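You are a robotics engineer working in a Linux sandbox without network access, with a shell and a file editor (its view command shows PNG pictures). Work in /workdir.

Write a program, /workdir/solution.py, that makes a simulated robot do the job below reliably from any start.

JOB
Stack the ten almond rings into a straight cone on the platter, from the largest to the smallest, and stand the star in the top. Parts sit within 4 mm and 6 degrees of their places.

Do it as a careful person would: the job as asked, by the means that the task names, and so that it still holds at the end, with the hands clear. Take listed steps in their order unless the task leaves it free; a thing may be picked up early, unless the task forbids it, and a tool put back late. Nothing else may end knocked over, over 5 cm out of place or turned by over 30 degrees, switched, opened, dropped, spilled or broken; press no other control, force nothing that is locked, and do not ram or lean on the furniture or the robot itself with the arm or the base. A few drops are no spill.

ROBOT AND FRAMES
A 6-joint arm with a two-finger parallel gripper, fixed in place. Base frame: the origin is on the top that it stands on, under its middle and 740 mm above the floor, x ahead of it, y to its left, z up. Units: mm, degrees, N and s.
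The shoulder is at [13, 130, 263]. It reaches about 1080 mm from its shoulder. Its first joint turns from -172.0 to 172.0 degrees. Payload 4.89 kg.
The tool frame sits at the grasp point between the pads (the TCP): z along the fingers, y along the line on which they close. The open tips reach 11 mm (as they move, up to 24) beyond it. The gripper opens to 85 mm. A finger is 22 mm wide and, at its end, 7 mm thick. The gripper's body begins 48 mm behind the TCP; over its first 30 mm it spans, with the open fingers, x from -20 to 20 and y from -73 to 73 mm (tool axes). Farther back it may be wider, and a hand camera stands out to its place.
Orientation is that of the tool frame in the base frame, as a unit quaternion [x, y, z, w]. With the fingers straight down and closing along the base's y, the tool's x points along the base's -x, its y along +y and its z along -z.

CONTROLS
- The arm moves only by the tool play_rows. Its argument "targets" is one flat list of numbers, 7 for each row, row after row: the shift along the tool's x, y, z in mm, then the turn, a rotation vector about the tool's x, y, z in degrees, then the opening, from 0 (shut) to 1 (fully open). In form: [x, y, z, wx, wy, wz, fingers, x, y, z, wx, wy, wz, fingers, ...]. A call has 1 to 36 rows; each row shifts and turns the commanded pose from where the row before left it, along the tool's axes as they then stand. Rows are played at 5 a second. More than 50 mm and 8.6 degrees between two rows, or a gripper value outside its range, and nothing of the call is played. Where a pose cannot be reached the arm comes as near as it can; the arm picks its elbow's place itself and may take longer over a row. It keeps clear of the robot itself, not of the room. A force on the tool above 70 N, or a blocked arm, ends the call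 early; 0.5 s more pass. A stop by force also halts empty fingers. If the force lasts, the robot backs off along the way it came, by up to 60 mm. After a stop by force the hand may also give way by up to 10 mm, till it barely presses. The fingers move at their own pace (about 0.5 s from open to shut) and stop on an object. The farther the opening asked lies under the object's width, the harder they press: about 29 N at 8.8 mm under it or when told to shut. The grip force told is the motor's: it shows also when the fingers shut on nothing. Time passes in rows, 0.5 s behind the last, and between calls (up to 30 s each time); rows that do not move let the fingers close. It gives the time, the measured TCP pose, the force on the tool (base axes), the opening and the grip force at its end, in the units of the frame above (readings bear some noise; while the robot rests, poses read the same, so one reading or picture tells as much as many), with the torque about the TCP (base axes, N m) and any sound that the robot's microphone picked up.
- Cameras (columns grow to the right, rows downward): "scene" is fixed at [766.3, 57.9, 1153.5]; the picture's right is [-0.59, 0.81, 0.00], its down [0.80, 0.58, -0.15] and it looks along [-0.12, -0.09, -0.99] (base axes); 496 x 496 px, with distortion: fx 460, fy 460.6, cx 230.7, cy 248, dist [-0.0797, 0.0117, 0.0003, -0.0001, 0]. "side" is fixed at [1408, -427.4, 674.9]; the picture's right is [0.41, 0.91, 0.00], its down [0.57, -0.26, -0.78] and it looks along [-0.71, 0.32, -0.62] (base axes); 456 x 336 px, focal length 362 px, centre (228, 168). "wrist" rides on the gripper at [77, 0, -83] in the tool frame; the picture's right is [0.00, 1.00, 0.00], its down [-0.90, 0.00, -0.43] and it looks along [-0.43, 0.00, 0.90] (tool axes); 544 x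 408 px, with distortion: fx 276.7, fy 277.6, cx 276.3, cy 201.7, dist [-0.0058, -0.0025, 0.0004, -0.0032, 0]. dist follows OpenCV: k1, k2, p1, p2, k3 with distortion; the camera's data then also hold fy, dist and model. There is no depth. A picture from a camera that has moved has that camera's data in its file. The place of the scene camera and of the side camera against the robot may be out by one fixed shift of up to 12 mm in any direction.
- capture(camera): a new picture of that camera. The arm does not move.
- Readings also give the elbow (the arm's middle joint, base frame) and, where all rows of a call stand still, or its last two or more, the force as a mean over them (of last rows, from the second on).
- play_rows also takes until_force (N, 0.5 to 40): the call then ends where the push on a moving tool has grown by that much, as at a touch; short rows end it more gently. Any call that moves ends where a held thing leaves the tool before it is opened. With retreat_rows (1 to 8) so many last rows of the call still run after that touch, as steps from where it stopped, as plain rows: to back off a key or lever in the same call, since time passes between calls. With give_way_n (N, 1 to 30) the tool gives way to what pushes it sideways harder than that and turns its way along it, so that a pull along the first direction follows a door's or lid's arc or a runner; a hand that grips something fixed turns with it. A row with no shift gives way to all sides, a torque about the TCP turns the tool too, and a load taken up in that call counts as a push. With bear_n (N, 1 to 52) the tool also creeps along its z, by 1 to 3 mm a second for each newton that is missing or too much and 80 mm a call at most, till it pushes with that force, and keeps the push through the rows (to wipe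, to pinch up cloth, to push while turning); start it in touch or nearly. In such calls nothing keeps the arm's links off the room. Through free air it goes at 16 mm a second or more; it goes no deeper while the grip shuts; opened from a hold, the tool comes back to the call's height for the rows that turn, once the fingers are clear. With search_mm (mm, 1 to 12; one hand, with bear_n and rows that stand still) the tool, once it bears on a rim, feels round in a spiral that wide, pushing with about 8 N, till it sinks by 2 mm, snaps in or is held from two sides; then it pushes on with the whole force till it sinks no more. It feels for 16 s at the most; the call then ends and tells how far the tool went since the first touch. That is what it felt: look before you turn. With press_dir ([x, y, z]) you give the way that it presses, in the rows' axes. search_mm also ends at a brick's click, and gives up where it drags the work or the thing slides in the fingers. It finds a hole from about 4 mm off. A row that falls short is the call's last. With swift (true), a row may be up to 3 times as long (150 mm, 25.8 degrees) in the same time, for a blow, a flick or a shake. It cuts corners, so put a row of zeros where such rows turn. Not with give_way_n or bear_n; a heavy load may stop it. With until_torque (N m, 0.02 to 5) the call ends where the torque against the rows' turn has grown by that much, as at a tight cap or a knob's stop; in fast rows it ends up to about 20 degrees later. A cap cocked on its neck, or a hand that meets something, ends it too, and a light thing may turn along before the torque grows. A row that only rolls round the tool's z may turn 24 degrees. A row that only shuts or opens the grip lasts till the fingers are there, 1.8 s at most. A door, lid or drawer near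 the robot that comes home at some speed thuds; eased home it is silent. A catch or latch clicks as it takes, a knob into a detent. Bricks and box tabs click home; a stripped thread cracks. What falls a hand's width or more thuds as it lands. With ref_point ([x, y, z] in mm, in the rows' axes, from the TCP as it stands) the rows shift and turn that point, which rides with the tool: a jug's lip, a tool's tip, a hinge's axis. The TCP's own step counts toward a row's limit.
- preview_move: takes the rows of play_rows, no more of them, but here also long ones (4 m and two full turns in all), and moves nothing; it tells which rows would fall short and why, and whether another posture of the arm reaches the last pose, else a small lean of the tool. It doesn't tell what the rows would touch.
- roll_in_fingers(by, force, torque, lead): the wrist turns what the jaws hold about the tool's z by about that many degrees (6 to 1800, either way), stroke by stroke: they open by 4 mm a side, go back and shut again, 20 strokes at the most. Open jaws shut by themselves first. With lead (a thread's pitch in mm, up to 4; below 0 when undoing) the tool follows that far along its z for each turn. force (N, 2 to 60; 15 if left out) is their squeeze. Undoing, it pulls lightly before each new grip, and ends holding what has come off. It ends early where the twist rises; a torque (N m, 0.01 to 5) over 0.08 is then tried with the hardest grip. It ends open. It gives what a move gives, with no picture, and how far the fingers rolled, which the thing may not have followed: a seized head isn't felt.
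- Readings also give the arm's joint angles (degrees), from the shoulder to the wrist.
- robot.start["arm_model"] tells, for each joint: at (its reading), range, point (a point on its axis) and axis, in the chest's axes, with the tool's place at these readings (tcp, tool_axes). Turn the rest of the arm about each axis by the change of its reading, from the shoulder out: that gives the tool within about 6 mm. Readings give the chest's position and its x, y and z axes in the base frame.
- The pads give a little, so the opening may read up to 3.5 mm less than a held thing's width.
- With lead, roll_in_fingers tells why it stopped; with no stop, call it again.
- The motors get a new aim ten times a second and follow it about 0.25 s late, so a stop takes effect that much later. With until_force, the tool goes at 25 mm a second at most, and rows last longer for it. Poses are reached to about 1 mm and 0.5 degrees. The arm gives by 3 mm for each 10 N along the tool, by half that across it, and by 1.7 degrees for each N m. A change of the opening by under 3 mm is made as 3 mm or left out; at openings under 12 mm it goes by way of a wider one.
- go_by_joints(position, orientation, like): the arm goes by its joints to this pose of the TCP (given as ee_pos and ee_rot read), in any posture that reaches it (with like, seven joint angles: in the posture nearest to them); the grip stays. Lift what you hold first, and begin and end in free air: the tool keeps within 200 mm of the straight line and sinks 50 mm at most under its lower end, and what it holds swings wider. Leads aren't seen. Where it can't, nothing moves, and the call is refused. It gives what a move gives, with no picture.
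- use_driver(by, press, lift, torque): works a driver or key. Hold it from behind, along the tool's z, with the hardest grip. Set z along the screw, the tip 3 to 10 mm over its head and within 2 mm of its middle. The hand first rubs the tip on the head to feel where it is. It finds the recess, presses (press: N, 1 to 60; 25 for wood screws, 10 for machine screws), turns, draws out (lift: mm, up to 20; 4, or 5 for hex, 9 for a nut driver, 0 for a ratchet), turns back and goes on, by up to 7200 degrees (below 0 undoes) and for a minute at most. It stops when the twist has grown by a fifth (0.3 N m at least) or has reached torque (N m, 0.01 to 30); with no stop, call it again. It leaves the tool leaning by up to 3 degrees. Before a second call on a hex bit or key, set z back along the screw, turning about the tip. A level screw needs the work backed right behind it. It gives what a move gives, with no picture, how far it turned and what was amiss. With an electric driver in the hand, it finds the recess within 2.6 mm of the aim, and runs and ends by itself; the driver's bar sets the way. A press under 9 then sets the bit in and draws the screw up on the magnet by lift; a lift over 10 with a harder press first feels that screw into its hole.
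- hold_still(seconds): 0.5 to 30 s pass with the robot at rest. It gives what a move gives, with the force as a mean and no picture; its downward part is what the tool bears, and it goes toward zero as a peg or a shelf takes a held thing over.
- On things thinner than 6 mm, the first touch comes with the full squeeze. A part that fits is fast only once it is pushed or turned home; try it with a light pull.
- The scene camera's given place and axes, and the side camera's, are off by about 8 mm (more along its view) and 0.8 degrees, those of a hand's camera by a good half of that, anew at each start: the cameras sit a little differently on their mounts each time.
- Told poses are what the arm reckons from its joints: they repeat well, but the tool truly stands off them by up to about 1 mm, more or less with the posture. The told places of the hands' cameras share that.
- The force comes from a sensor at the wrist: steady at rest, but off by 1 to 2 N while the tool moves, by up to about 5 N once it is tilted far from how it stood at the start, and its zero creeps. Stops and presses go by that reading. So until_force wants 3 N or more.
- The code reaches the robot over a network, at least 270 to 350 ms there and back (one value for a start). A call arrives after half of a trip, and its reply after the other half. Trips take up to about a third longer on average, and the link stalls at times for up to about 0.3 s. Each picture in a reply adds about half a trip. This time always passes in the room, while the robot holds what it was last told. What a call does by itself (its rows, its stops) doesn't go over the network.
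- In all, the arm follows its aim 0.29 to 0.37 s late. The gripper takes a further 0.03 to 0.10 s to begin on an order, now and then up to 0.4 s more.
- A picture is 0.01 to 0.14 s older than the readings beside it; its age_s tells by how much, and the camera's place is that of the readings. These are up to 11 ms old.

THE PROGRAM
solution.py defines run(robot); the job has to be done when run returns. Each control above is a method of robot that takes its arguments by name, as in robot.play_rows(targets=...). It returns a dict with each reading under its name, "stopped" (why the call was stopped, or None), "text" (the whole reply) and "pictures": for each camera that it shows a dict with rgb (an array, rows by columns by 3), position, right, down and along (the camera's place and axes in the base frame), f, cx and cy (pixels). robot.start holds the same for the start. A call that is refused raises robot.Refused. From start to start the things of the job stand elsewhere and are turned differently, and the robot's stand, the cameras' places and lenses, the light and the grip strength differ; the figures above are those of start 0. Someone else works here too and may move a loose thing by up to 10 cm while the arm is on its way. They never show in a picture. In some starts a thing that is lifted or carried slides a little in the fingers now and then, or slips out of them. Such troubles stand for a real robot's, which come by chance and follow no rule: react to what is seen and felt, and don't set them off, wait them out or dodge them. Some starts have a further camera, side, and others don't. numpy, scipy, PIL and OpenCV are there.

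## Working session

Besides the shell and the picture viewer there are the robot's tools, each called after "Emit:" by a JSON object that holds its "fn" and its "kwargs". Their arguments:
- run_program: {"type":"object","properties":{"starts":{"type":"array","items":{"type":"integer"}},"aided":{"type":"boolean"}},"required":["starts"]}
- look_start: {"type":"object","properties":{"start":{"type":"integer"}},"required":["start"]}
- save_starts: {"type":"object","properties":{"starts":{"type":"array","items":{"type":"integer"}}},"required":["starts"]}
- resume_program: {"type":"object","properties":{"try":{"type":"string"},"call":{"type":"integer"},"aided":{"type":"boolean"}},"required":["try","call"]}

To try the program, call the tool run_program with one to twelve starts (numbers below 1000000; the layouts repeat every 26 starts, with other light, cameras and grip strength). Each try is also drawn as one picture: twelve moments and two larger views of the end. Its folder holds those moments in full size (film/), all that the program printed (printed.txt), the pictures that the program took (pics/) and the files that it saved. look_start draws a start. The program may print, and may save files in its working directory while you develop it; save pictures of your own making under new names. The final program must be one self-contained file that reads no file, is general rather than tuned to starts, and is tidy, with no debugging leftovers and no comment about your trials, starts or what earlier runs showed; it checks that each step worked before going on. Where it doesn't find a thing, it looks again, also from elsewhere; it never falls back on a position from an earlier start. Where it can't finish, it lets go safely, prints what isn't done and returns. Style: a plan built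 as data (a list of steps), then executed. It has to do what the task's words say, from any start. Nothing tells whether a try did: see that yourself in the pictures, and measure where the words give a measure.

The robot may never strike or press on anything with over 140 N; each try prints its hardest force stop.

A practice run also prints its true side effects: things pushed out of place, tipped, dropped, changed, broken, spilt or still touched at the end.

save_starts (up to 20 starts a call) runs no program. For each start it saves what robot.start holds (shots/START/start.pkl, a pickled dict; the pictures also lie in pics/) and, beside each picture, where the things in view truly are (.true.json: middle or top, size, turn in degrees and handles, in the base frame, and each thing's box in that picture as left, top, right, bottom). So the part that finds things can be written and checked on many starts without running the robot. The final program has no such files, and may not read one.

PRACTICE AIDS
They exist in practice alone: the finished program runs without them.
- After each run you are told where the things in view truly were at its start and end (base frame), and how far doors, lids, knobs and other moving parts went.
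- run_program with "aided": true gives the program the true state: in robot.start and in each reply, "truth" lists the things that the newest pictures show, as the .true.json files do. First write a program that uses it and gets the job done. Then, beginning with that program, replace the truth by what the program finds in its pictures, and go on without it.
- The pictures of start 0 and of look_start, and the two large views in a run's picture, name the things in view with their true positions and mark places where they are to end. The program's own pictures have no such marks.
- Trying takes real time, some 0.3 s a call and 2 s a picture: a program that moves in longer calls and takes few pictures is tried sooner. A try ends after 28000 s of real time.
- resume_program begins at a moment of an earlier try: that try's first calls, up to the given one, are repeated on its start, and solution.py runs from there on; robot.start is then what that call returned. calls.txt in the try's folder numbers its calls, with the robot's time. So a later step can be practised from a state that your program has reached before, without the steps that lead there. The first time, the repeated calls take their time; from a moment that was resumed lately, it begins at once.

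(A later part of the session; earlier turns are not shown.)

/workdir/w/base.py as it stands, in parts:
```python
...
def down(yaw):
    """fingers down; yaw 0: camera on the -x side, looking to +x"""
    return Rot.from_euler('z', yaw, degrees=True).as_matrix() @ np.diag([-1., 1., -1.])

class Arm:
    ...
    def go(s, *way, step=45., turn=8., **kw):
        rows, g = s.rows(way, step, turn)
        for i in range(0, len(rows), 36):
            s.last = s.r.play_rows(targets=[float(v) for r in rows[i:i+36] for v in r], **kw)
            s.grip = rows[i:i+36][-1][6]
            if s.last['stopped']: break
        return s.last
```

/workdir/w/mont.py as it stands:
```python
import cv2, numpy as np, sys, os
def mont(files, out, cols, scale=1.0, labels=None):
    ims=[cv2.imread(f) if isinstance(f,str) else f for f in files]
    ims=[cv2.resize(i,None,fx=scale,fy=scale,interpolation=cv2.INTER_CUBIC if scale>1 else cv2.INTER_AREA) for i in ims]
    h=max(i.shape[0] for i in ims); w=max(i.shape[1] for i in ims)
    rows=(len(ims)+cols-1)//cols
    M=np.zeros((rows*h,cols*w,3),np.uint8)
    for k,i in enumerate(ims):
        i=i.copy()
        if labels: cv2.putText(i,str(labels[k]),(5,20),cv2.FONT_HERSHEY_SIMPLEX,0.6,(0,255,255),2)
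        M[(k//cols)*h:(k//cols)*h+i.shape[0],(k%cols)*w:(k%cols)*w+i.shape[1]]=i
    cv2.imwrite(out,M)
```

Emit:
{"fn": "run_program", "kwargs": {"starts": [0,2], "aided": true}}

```text
start 0: the program ran to its end; ended at 40 s after 26 calls; force stops 0; side effects: none; picture: runs/004_start0/film.png
truly, at the start (base frame, mm): red rimmed platter middle [534.0, -135.0, 7.0], turned 142.0 degrees; almond ring middle [760.0, -407.0, 10.0], turned 135.0 degrees; almond ring middle [257.0, 80.0, 10.0], turned 174.0 degrees; almond ring middle [477.0, 95.0, 10.0], turned -149.0 degrees; almond ring middle [642.0, -303.0, 10.0], turned -114.0 degrees; almond ring middle [369.0, -30.0, 10.0], turned -75.0 degrees; almond ring middle [793.0, -117.0, 10.0], turned 167.0 degrees; almond ring middle [366.0, 174.0, 10.0], turned -1.0 degrees; almond ring middle [970.0, -298.0, 10.0], turned 92.0 degrees; almond ring middle [760.0, -407.0, 10.0], turned 71.0 degrees; almond ring middle [257.0, 80.0, 10.0], turned 110.0 degrees; star topper middle [470.0, 237.0, 33.0], turned 132.0 degrees; lined cookie sheet middle [361.0, 86.0, 7.0], turned 137.0 degrees
truly, at the end (base frame, mm): red rimmed platter middle [534.0, -135.0, 7.0], turned 142.0 degrees; almond ring middle [760.0, -407.0, 10.0], turned 135.0 degrees; almond ring middle [257.0, 80.0, 10.0], turned 174.0 degrees; almond ring middle [477.0, 95.0, 10.0], turned -149.0 degrees; almond ring middle [642.0, -303.0, 10.0], turned -114.0 degrees; almond ring middle [369.0, -30.0, 10.0], turned -75.0 degrees; almond ring middle [793.0, -117.0, 10.0], turned 167.0 degrees; almond ring middle [366.0, 174.0, 10.0], turned -1.0 degrees; almond ring middle [970.0, -298.0, 10.0], turned 92.0 degrees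; almond ring middle [760.0, -407.0, 10.0], turned 71.0 degrees; almond ring middle [257.0, 80.0, 10.0], turned 110.0 degrees; star topper middle [470.0, 237.0, 33.0], turned 132.0 degrees; leaflet middle [368.0, -348.0, 133.0], turned 133.0 degrees; lined cookie sheet middle [361.0, 86.0, 7.0], turned 137.0 degrees; lined cookie sheet middle [764.0, -304.0, 7.0], turned 135.0 degrees
up 1.0 [483.3, 296.3, 350.3] [0.0, 1.0, 0.0, 0.001] 85.2 [20.0, 2.5, 0.0, 101.6, 104.1, 90.0, 19.9] None
over 2.4 [470.1, 236.4, 349.5] [0.0, 1.0, 0.002, 0.0] 85.2 [13.4, -3.6, 0.0, 107.7, 104.2, 89.8, 13.4] None
look [470. 237.  33.] [473.9 237.  103. ] 4.6 [473.8, 236.2, 103.3] [0.0, 1.0, 0.0, -0.001] 85.2 [13.4, 18.2, 0.0, 126.8, 144.9, 90.0, 13.4] None
look [470. 237.  33.] [471.95       240.37749907 103.        ] 7.6 [472.0, 240.5, 103.2] [-0.5, 0.866, -0.002, 0.001] 85.2 [14.0, 18.3, 0.0, 126.9, 145.4, 90.1, -46.0] None
look [470. 237.  33.] [471.95       233.62250093 103.        ] 12.2 [471.8, 234.1, 102.7] [0.5, 0.866, -0.003, -0.001] 85.2 [13.3, 18.1, 0.0, 127.0, 144.8, 90.2, 73.3] None
look [470. 237.  33.] [503.11787869 237.          94.79333387] 15.4 [502.8, 236.5, 94.9] [0.001, 0.976, 0.001, -0.216] 85.2 [10.4, 29.6, 0.0, 105.3, 110.3, 85.5, 9.5] None
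look [470. 237.  33.] [443.95132205 237.          98.08975631] 18.3 [444.3, 237.1, 98.4] [0.001, 0.976, 0.001, 0.217] 85.2 [18.7, 21.7, 0.0, 144.4, 190.0, 97.7, 17.2] None
look [470. 237.  33.] [451.58080318 218.58080318  98.08975631] 20.9 [451.7, 218.8, 97.7] [-0.376, 0.901, 0.084, 0.198] 85.2 [2.1, 18.7, 0.0, 147.4, 184.7, 73.1, -40.4] None
look [257.  80.  10.] [239.4  80.  125. ] 23.1 [341.1, 147.5, 111.0] [-0.187, 0.976, 0.04, 0.103] 85.2 [-3.6, -4.1, 0.0, 159.9, 166.1, 82.7, -24.6] None
look [257.  80.  10.] [289.65008305  80.         121.66347692] 25.8 [290.1, 80.0, 122.6] [0.002, 0.976, 0.0, -0.22] 85.2 [-9.5, -3.0, 0.0, 143.8, 115.7, 94.0, -8.4] None
up 28.4 [289.1, 80.1, 349.9] [0.001, 1.0, 0.0, 0.002] 85.2 [-14.2, -43.0, 0.0, 130.4, 87.6, 90.0, -14.2] None
look [ 534. -135.    7.] [ 482. -135.  194.] 31.0 [482.1, -135.2, 192.8] [0.0, 1.0, 0.001, -0.003] 85.2 [-35.3, 3.2, 0.0, 126.8, 129.6, 90.1, -35.3] None
up 33.2 [482.0, -134.8, 350.1] [0.0, 1.0, -0.001, 0.0] 85.2 [-35.3, -8.0, 0.0, 111.5, 103.6, 90.1, -35.2] None
card 37.6 [564.4, -104.7, 301.1] [0.906, 0.423, -0.002, -0.001] 25.2 [-26.8, 4.5, 0.0, 106.9, 111.2, 90.1, 103.1] None
card 39.6 [503.6, -164.3, 249.1] [0.906, 0.424, 0.002, -0.001] 0.0 [-36.9, 1.9, 0.0, 118.2, 120.1, 89.8, 92.9] None

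start 2: the program ran to its end; ended at 45 s after 26 calls; force stops 0; side effects: none; picture: runs/004_start2/film.png
truly, at the start (base frame, mm): red rimmed platter middle [544.0, 2.0, 7.0], turned 135.0 degrees; almond ring middle [733.0, -289.0, 10.0], turned 134.0 degrees; almond ring middle [258.0, 223.0, 10.0], turned 169.0 degrees; almond ring middle [479.0, 217.0, 10.0], turned -154.0 degrees; almond ring middle [674.0, -128.0, 10.0], turned -69.0 degrees; almond ring middle [360.0, 103.0, 10.0], turned -80.0 degrees; almond ring middle [789.0, -40.0, 10.0], turned 38.0 degrees; almond ring middle [376.0, 306.0, 10.0], turned -6.0 degrees; almond ring middle [872.0, -127.0, 10.0], turned 33.0 degrees; almond ring middle [733.0, -289.0, 10.0], turned 70.0 degrees; almond ring middle [258.0, 223.0, 10.0], turned 105.0 degrees; star topper middle [281.0, 447.0, 13.0], turned -137.0 degrees; leaflet middle [345.0, -186.0, 133.0], turned 142.0 degrees; chocolate cookie middle [96.0, -512.0, 119.0], turned 129.0 degrees; cherry cookie middle [28.0, -452.0, 119.0], turned 147.0 degrees; chip cookie middle [-40.0, -393.0, 119.0], turned 142.0 degrees
truly, at the end (base frame, mm): red rimmed platter middle [544.0, 2.0, 7.0], turned 135.0 degrees; almond ring middle [733.0, -289.0, 10.0], turned 134.0 degrees; almond ring middle [258.0, 223.0, 10.0], turned 169.0 degrees; almond ring middle [479.0, 217.0, 10.0], turned -154.0 degrees; almond ring middle [674.0, -128.0, 10.0], turned -69.0 degrees; almond ring middle [360.0, 103.0, 10.0], turned -80.0 degrees; almond ring middle [789.0, -40.0, 10.0], turned 38.0 degrees; almond ring middle [376.0, 306.0, 10.0], turned -6.0 degrees; almond ring middle [872.0, -127.0, 10.0], turned 33.0 degrees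; almond ring middle [733.0, -289.0, 10.0], turned 70.0 degrees; almond ring middle [258.0, 223.0, 10.0], turned 105.0 degrees; star topper middle [281.0, 447.0, 13.0], turned -137.0 degrees; leaflet middle [345.0, -186.0, 133.0], turned 142.0 degrees; lined cookie sheet middle [739.0, -186.0, 7.0], turned 134.0 degrees; lined cookie sheet middle [362.0, 220.0, 7.0], turned 132.0 degrees
up 1.2 [360.8, -261.9, 350.1] [0.0, 1.0, 0.001, -0.001] 85.1 [-60.6, -14.6, 0.0, 116.7, 102.0, 90.0, -60.7] None
over 6.2 [280.9, 446.5, 351.1] [0.0, 1.0, 0.001, -0.001] 85.1 [48.0, -0.1, 0.0, 104.1, 104.0, 89.8, 48.0] None
look [281. 447.  13.] [284.9 447.   83. ] 8.4 [284.8, 446.8, 82.6] [0.0, 1.0, 0.0, -0.002] 85.1 [47.7, 23.3, 0.0, 123.6, 146.8, 89.9, 47.6] None
look [281. 447.  13.] [282.95       450.37749907  83.        ] 12.4 [282.4, 450.7, 82.8] [-0.498, 0.867, 0.002, 0.001] 85.1 [48.2, 23.5, 0.0, 123.4, 147.1, 89.8, -11.6] None
look [281. 447.  13.] [282.95       443.62250093  83.        ] 16.9 [283.3, 444.3, 82.3] [0.498, 0.867, -0.001, 0.002] 85.1 [47.8, 23.1, 0.0, 124.0, 147.1, 90.3, 107.6] None
look [281. 447.  13.] [314.11787869 447.          74.79333387] 20.2 [313.7, 446.4, 75.0] [0.0, 0.977, 0.002, -0.215] 85.1 [37.8, 29.7, 0.0, 110.9, 120.7, 74.9, 35.2] None
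look [281. 447.  13.] [254.95132205 447.          78.08975631] 23.1 [254.9, 447.0, 79.1] [-0.002, 0.976, 0.0, 0.217] 85.1 [61.2, 27.3, 0.0, 131.2, 171.2, 111.7, 58.6] None
look [281. 447.  13.] [262.58080318 428.58080318  78.08975631] 25.7 [262.8, 429.0, 77.6] [-0.373, 0.902, 0.083, 0.2] 85.1 [49.2, 27.3, 0.0, 142.5, 194.7, 91.7, 3.9] None
look [258. 223.  10.] [240.4 223.  125. ] 28.6 [240.0, 223.2, 125.2] [0.001, 1.0, 0.002, -0.002] 85.1 [23.0, -11.4, 0.0, 154.2, 142.8, 89.7, 23.0] None
look [258. 223.  10.] [290.65008305 223.         121.66347692] 30.9 [291.8, 223.2, 122.1] [-0.001, 0.976, -0.003, -0.216] 85.1 [14.5, 5.4, 0.0, 135.3, 116.4, 84.3, 13.2] None
up 33.5 [290.9, 223.3, 349.6] [0.002, 1.0, -0.001, 0.0] 85.1 [19.5, -27.5, 0.0, 124.6, 97.0, 90.1, 19.6] None
look [544.   2.   7.] [492.   2. 194.] 36.1 [492.4, 2.7, 193.2] [-0.003, 1.0, 0.0, -0.002] 85.1 [-17.6, 1.6, 0.0, 128.5, 129.9, 90.0, -17.9] None
up 38.3 [492.1, 3.1, 350.5] [0.002, 1.0, -0.002, 0.002] 85.1 [-17.6, -9.7, 0.0, 112.9, 103.4, 90.1, -17.4] None
card 42.7 [574.4, 31.6, 299.4] [0.906, 0.423, -0.001, -0.002] 25.8 [-11.6, 4.6, 0.0, 107.1, 111.6, 89.9, 118.3] None
card 44.7 [514.0, -28.0, 249.7] [0.905, 0.424, 0.001, -0.002] 0.0 [-20.8, -0.6, 0.0, 120.6, 119.9, 89.8, 109.0] None
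```

```bash
cd /workdir; ls runs/004_start0/pics | grep png; python3 -c "
import sys,glob; sys.path.insert(0,'w')
from mont import *
f=sorted(glob.glob('runs/004_start0/pics/*wrist.png'))[1:]
mont(f,'w/m1.png',3,labels=[x.split('/')[-1] for x in f])
f=sorted(glob.glob('runs/004_start2/pics/*wrist.png'))[1:7]
mont(f,'w/m2.png',3,labels=[x.split('/')[-1] for x in f])
"
```

```text
000_scene.png
000_side.png
000_wrist.png
004_wrist.png
007_wrist.png
009_wrist.png
012_wrist.png
014_wrist.png
017_wrist.png
019_wrist.png
021_wrist.png
025_wrist.png
030_wrist.png
032_wrist.png
```

View /workdir/w/m1.png

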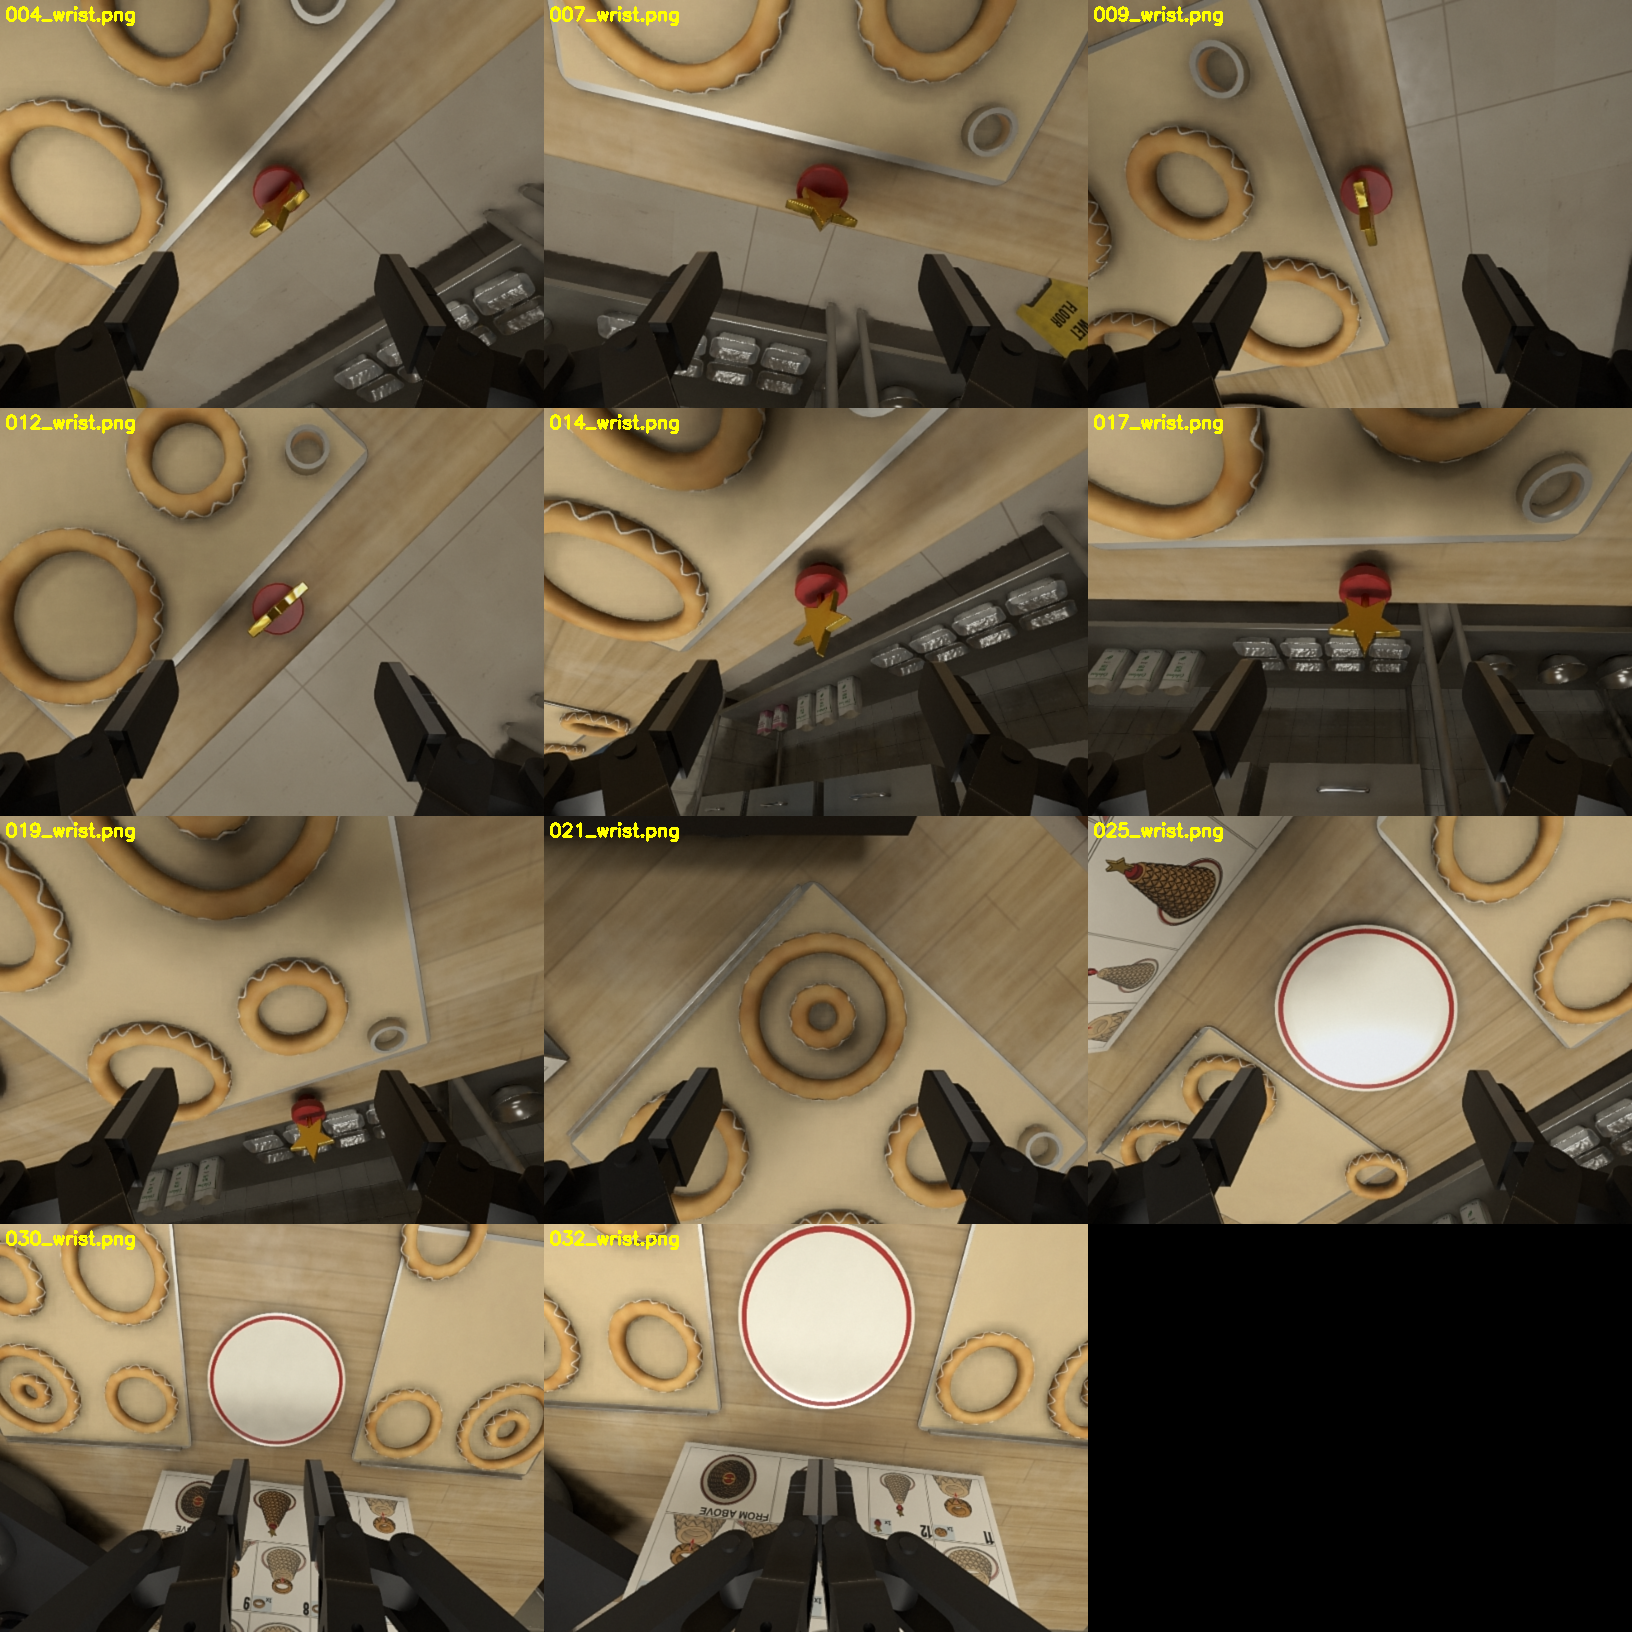

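View /workdir/w/m2.png

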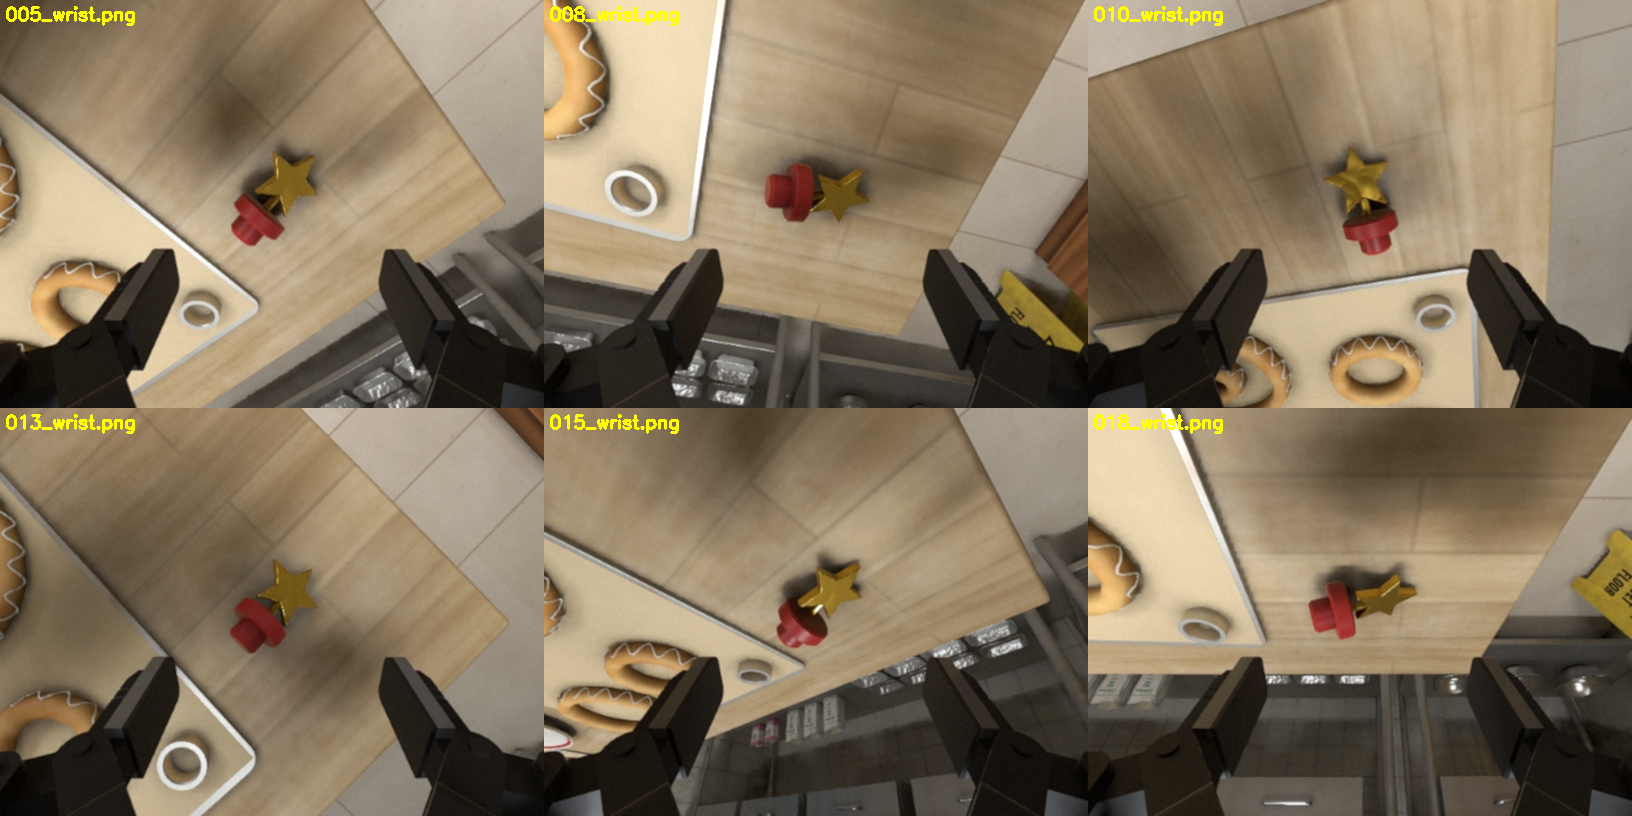

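```bash
cd /workdir; python3 -c "
import sys,glob; sys.path.insert(0,'w')
from mont import *
def crop(f,x,y,r,s=4): 
    i=cv2.imread(f); return cv2.resize(i[y-r:y+r,x-r:x+r],(560,560),interpolation=cv2.INTER_CUBIC)
a='runs/004_start0/pics/'; b='runs/004_start2/pics/'
mont([crop(a+'017_wrist.png',277,195,60),crop(a+'012_wrist.png',277,200,50),crop(a+'021_wrist.png',277,200,95),crop(b+'008_wrist.png',277,195,65),crop(b+'013_wrist.png',277,200,65),crop(b+'018_wrist.png',277,200,65)],'w/m1.png',3)
i=cv2.imread('shots/25/pics/000_scene.png')[0:160,160:390]
j=cv2.imread(a+'032_wrist.png')[210:408,80:480][::-1,::-1]
mont([cv2.resize(i,None,fx=4,fy=4,interpolation=cv2.INTER_CUBIC),cv2.resize(j,None,fx=2.5,fy=2.5,interpolation=cv2.INTER_CUBIC)],'w/m2.png',2)
"
```

```text
(no output)
```

View /workdir/w/m1.png

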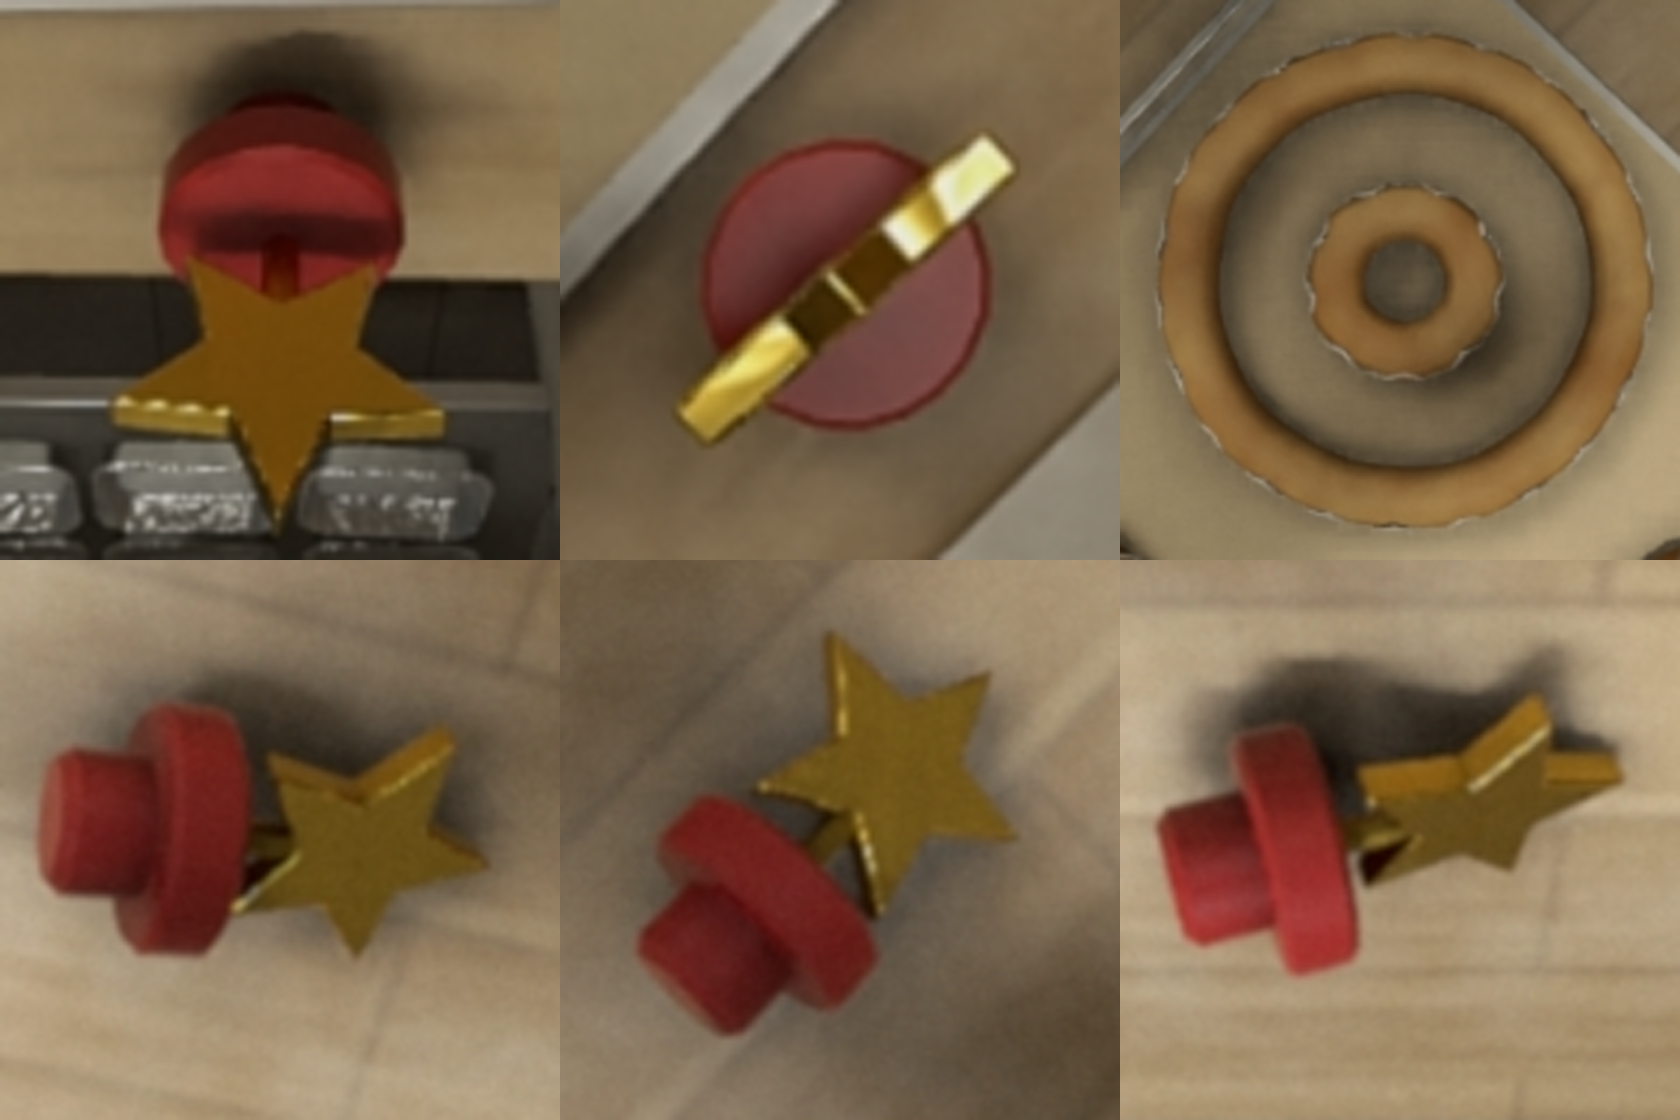

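View /workdir/w/m2.png

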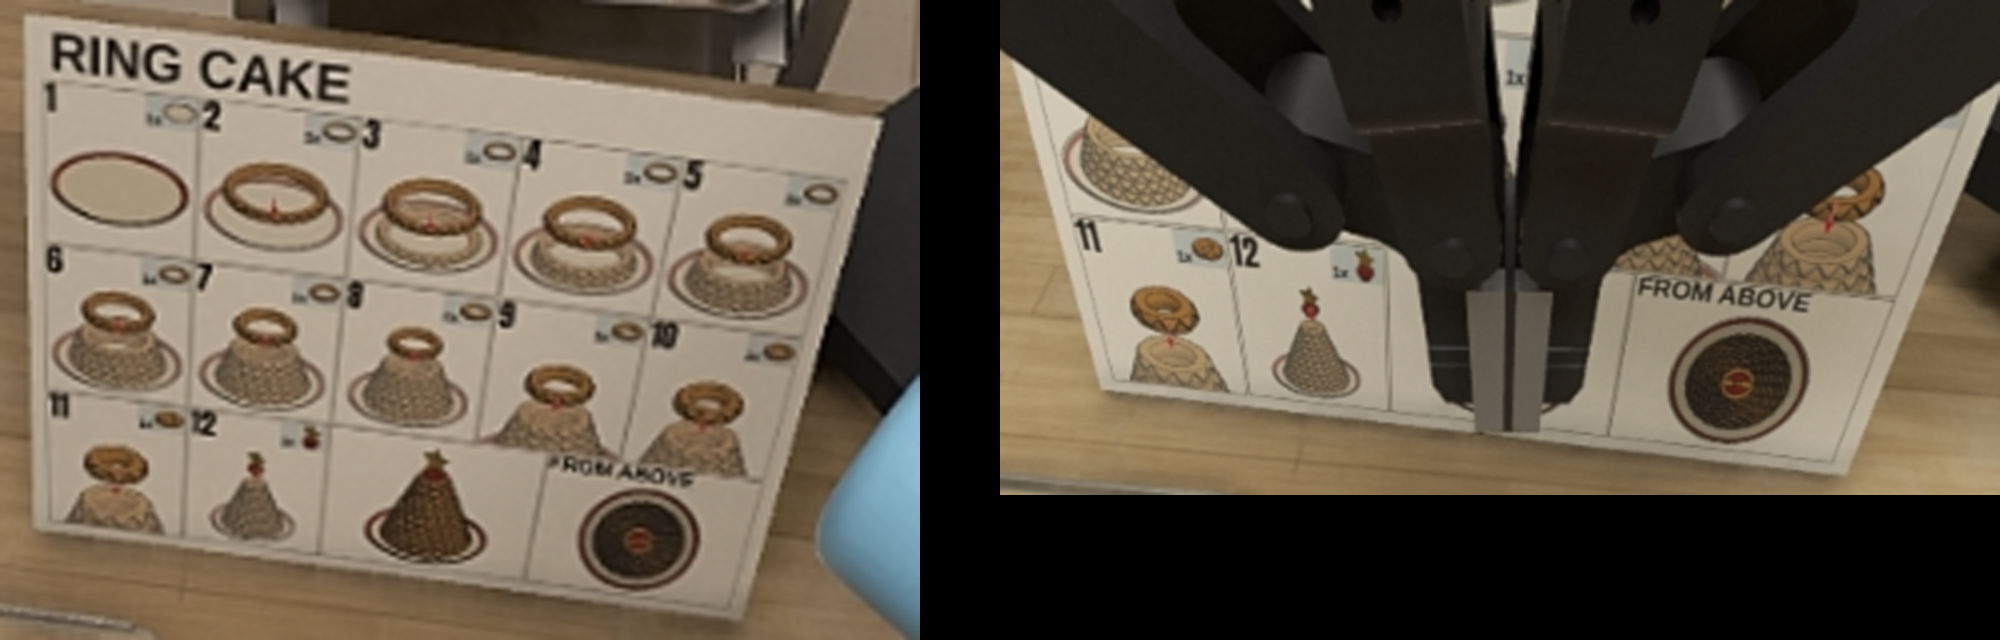

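View /workdir/runs/004_start2/film.png

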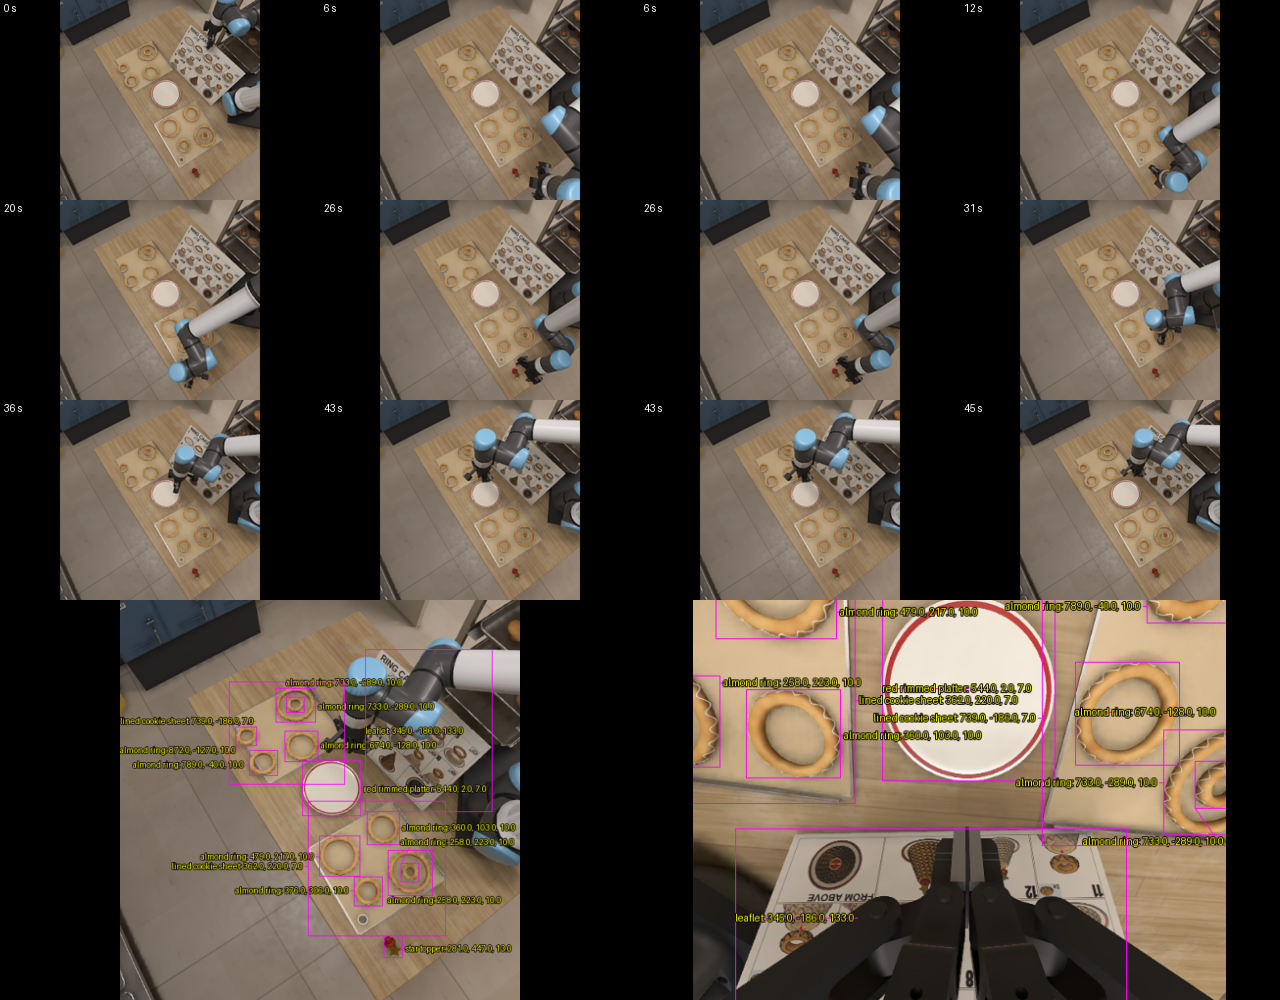

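```bash
cd /workdir; python3 - <<'E'
import json
for s in (1,2,4,9,26):
    for c in ['scene','side','wrist']:
        for x in json.load(open(f'/workdir/shots/{s}/pics/000_{c}.true.json'))['things']:
            if x['name'][:3] in('lea','sta') and c=='scene': print(s,x)
E
cat > w/ex2.py <<'E'
def run(robot):
    A = Arm(robot)
    things = robot.start['truth']
    def get(n, size=None, T=None):
        return [t for t in (T or things) if t['name'].startswith(n) and (size is None or t['size'][0]==size)][0]
    def show(tag):
        r = A.last
        print(tag, r['t'], r['ee_pos'], r['ee_rot'], 'F',r['force'], 'M', r['moment'], 'o',r['opening'], r['grasp_force'], r['stopped'])
    pl = np.array(get('red')['centre'])
    A.go(([pl[0],pl[1],310],down(0),None)); show('over')
    for i in range(3):
        A.last = robot.play_rows(targets=[0,0,0,0,0,0,1]); show('zero')
    for i in range(3):
        A.go(([pl[0],pl[1],310],down(0),None)); show('again')
    for i in range(3):
        A.last = robot.play_rows(targets=[0.3,0,0,0,0,0,1]); show('small')
    # touch the platter floor at several openings
    for w in (85, 70, 50, 30, 10):
        A.go(([pl[0],pl[1],50],down(0),w/85)); show('above %d'%w)
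        A.go(([pl[0],pl[1],10],down(0),None), step=2, until_force=3); show('touch')
        if w==85: print(A.last['text'])
        A.last = robot.hold_still(seconds=0.5); show('hold')
    tb = pl + [90,110,0]
    A.go(([pl[0],pl[1],60],None,None),([tb[0],tb[1],60],None,None),([tb[0],tb[1],40],None,None)); show('table')
    A.go(([tb[0],tb[1],10],down(0),None), step=2, until_force=3); show('touch')
    A.last = robot.hold_still(seconds=0.5); show('hold')
    c = np.array(get('alm',122)['centre'])
    g = c + [0,61-7.5,0]
    A.go(([tb[0],tb[1],80],None,35/85),([g[0],g[1],80],None,None)); show('over ring')
    A.go(([g[0],g[1],4+24+2],down(0),None), step=10); show('at ring')
    robot.capture(camera='wrist')
    for w in (24, 20, 17, 14, 11, 8, 0):
        A.go((None,None,w/85)); show('close %d'%w)
    robot.capture(camera='wrist')
    A.go(([g[0],g[1],80],down(0),None), step=10); show('lifted')
    print(A.last['text'])
    r = robot.capture(camera='wrist'); print(get('alm',122,r['truth']))
    A.last = robot.hold_still(seconds=2); show('hold')
    g = pl + [0,61-7.5,0]
    A.go(([g[0],g[1],80],down(0),None)); show('over pl')
    r = robot.capture(camera='wrist'); print(get('alm',122,r['truth']))
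    A.go(([g[0],g[1],20],down(0),None), step=2, until_force=3); show('touch')
    r = robot.capture(camera='wrist'); print(get('alm',122,r['truth']))
    A.go((None,None,35/85)); show('open')
    A.go(([g[0],g[1],150],down(0),None)); show('over pl')
    r = robot.capture(camera='wrist'); print(get('alm',122,r['truth']))
    print(robot.preview_move(targets=[240,0,150,0,0,0,1]))
E
cat w/base.py w/ex2.py > solution.py
```

```text
1 {'name': 'star topper', 'centre': [383.0, 413.0, 13.0], 'size': [42.0, 34.0, 66.0], 'yaw': -143.0, 'tilt': 107, 'foot_top_z': [-17.0, 42.0], 'box': [405, 127, 428, 143]}
1 {'name': 'leaflet', 'centre': [438.0, -187.0, 133.0], 'size': [420.0, 193.0, 265.0], 'yaw': 134.0, 'tilt': 0, 'foot_top_z': [0.0, 265.0], 'box': [55, -14, 267, 190]}
2 {'name': 'star topper', 'centre': [281.0, 447.0, 13.0], 'size': [42.0, 34.0, 66.0], 'yaw': -137.0, 'tilt': 107, 'foot_top_z': [-17.0, 42.0], 'box': [327, 416, 350, 443]}
2 {'name': 'leaflet', 'centre': [345.0, -186.0, 133.0], 'size': [420.0, 193.0, 265.0], 'yaw': 142.0, 'tilt': 0, 'foot_top_z': [0.0, 265.0], 'box': [269, 61, 461, 262]}
4 {'name': 'star topper', 'centre': [587.0, 58.0, 37.0], 'size': [42.0, 34.0, 66.0], 'yaw': -150.0, 'tilt': 0, 'foot_top_z': [4.0, 70.0], 'box': [398, 180, 418, 197]}
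4 {'name': 'leaflet', 'centre': [164.0, -356.0, 133.0], 'size': [420.0, 193.0, 265.0], 'yaw': 87.0, 'tilt': 0, 'foot_top_z': [0.0, 265.0], 'box': [60, 22, 263, 205]}
9 {'name': 'star topper', 'centre': [989.0, 221.0, 33.0], 'size': [42.0, 34.0, 66.0], 'yaw': 133.0, 'tilt': 0, 'foot_top_z': [0.0, 66.0], 'box': [374, 364, 391, 380]}
9 {'name': 'leaflet', 'centre': [468.0, 220.0, 133.0], 'size': [420.0, 193.0, 265.0], 'yaw': 43.0, 'tilt': 0, 'foot_top_z': [0.0, 265.0], 'box': [252, 80, 447, 253]}
26 {'name': 'star topper', 'centre': [470.0, 237.0, 33.0], 'size': [42.0, 34.0, 66.0], 'yaw': 132.0, 'tilt': 0, 'foot_top_z': [0.0, 66.0], 'box': [321, 326, 340, 339]}
26 {'name': 'leaflet', 'centre': [368.0, -348.0, 133.0], 'size': [420.0, 193.0, 265.0], 'yaw': 133.0, 'tilt': 0, 'foot_top_z': [0.0, 265.0], 'box': [168, 10, 362, 174]}
```

Emit:
{"fn": "run_program", "kwargs": {"starts": [0], "aided": true}}

```text
start 0: the program ran to its end; ended at 87 s after 50 calls; force stops 0; side effects: cake ring broken; picture: runs/005_start0/film.png
truly, at the start (base frame, mm): red rimmed platter middle [534.0, -135.0, 7.0], turned 142.0 degrees; almond ring middle [760.0, -407.0, 10.0], turned 135.0 degrees; almond ring middle [257.0, 80.0, 10.0], turned 174.0 degrees; almond ring middle [477.0, 95.0, 10.0], turned -149.0 degrees; almond ring middle [642.0, -303.0, 10.0], turned -114.0 degrees; almond ring middle [369.0, -30.0, 10.0], turned -75.0 degrees; almond ring middle [793.0, -117.0, 10.0], turned 167.0 degrees; almond ring middle [366.0, 174.0, 10.0], turned -1.0 degrees; almond ring middle [970.0, -298.0, 10.0], turned 92.0 degrees; almond ring middle [760.0, -407.0, 10.0], turned 71.0 degrees; almond ring middle [257.0, 80.0, 10.0], turned 110.0 degrees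; star topper middle [470.0, 237.0, 33.0], turned 132.0 degrees; lined cookie sheet middle [361.0, 86.0, 7.0], turned 137.0 degrees
truly, at the end (base frame, mm): red rimmed platter middle [534.0, -135.0, 7.0], turned 142.0 degrees; almond ring middle [760.0, -407.0, 10.0], turned 135.0 degrees; almond ring middle [257.0, 80.0, 10.0], turned 174.0 degrees; almond ring middle [534.0, -135.0, 14.0], turned -149.0 degrees; almond ring middle [642.0, -303.0, 10.0], turned -114.0 degrees; almond ring middle [369.0, -30.0, 10.0], turned -75.0 degrees; almond ring middle [793.0, -117.0, 10.0], turned 167.0 degrees; almond ring middle [366.0, 174.0, 10.0], turned -1.0 degrees; almond ring middle [970.0, -298.0, 10.0], turned 92.0 degrees; almond ring middle [760.0, -407.0, 10.0], turned 71.0 degrees; almond ring middle [257.0, 80.0, 10.0], turned 110.0 degrees; star topper middle [470.0, 237.0, 33.0], turned 132.0 degrees; lined cookie sheet middle [361.0, 86.0, 7.0], turned 137.0 degrees; leaflet middle [368.0, -348.0, 133.0], turned 133.0 degrees; lined cookie sheet middle [764.0, -304.0, 7.0], turned 135.0 degrees
'tilt': 0, 'foot_top_z': [8.0, 21.0]}
{'stopped': None, 'text': "would fall short: row 1 (row 1: the arm would meet the robot's body; short by 46.0 mm and 0.0 degrees; another posture of the arm reaches the last pose)", 'would fall short': "row 1 (row 1: the arm would meet the robot's body; short by 46.0 mm and 0.0 degrees; another posture of the arm reaches the last pose)", 'truth': [{'name': 'red rimmed platter', 'centre': [534.0, -135.0, 7.0], 'size': [190.0, 190.0, 15.0], 'yaw': 142.0, 'tilt': 0, 'foot_top_z': [0.0, 15.0]}, {'name': 'almond ring', 'centre': [760.0, -407.0, 10.0], 'size': [142.0, 142.0, 13.0], 'yaw': 135.0, 'tilt': 0, 'foot_top_z': [4.0, 17.0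]}, {'name': 'almond ring', 'centre': [257.0, 80.0, 10.0], 'size': [132.0, 132.0, 13.0], 'yaw': 174.0, 'tilt': 0, 'foot_top_z': [4.0, 17.0]}, {'name': 'almond ring', 'centre': [534.0, -135.0, 14.0], 'size': [122.0, 122.0, 13.0], 'yaw': -149.0, 'tilt': 0, 'foot_top_z': [8.0, 21.0]}, {'name': 'almond ring', 'centre': [642.0, -303.0, 10.0], 'size': [112.0, 112.0, 13.0], 'yaw': -114.0, 'tilt': 0, 'foot_top_z': [4.0, 17.0]}, {'name': 'almond ring', 'centre': [369.0, -30.0, 10.0], 'size': [102.0, 102.0, 13.0], 'yaw': -75.0, 'tilt': 0, 'foot_top_z': [4.0, 17.0]}, {'name': 'almond ring', 'centre': [793.0, -117.0, 10.0], 'size': [92.0, 92.0, 13.0], 'yaw': 167.0, 'tilt': 0, 'foot_top_z': [4.0, 17.0]}, {'name': 'almond ring', 'centre': [366.0, 174.0, 10.0], 'size': [82.0, 82.0, 13.0], 'yaw': -1.0, 'tilt': 0, 'foot_top_z': [4.0, 17.0]}, {'name': 'almond ring', 'centre': [970.0, -298.0, 10.0], 'size': [72.0, 72.0, 13.0], 'yaw': 92.0, 'tilt': 5, 'foot_top_z': [0.0, 20.0]}, {'name': 'almond ring', 'centre': [760.0, -407.0, 10.0], 'size': [62.0, 62.0, 13.0], 'yaw': 71.0, 'tilt': 0, 'foot_top_z': [4.0, 17.0]}, {'name': 'almond ring', 'centre': [257.0, 80.0, 10.0], 'size': [52.0, 52.0, 13.0], 'yaw': 110.0, 'tilt': 0, 'foot_top_z': [4.0, 17.0]}, {'name': 'star topper', 'centre': [470.0, 237.0, 33.0], 'size': [42.0, 34.0, 66.0], 'yaw': 132.0, 'tilt': 0, 'foot_top_z': [0.0, 66.0]}, {'name': 'lined cookie sheet', 'centre': [361.0, 86.0, 7.0], 'size': [300.0, 320.0, 14.0], 'yaw': 137.0, 'tilt': 0, 'foot_top_z': [0.0, 14.0]}, {'name': 'leaflet', 'centre': [368.0, -348.0, 133.0], 'size': [420.0, 193.0, 265.0], 'yaw': 133.0, 'tilt': 0, 'foot_top_z': [0.0, 265.0]}, {'name': 'lined cookie sheet', 'centre': [764.0, -304.0, 7.0], 'size': [300.0, 320.0, 14.0], 'yaw': 135.0, 'tilt': 0, 'foot_top_z': [0.0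, 14.0]}], 'pictures': {}}
```

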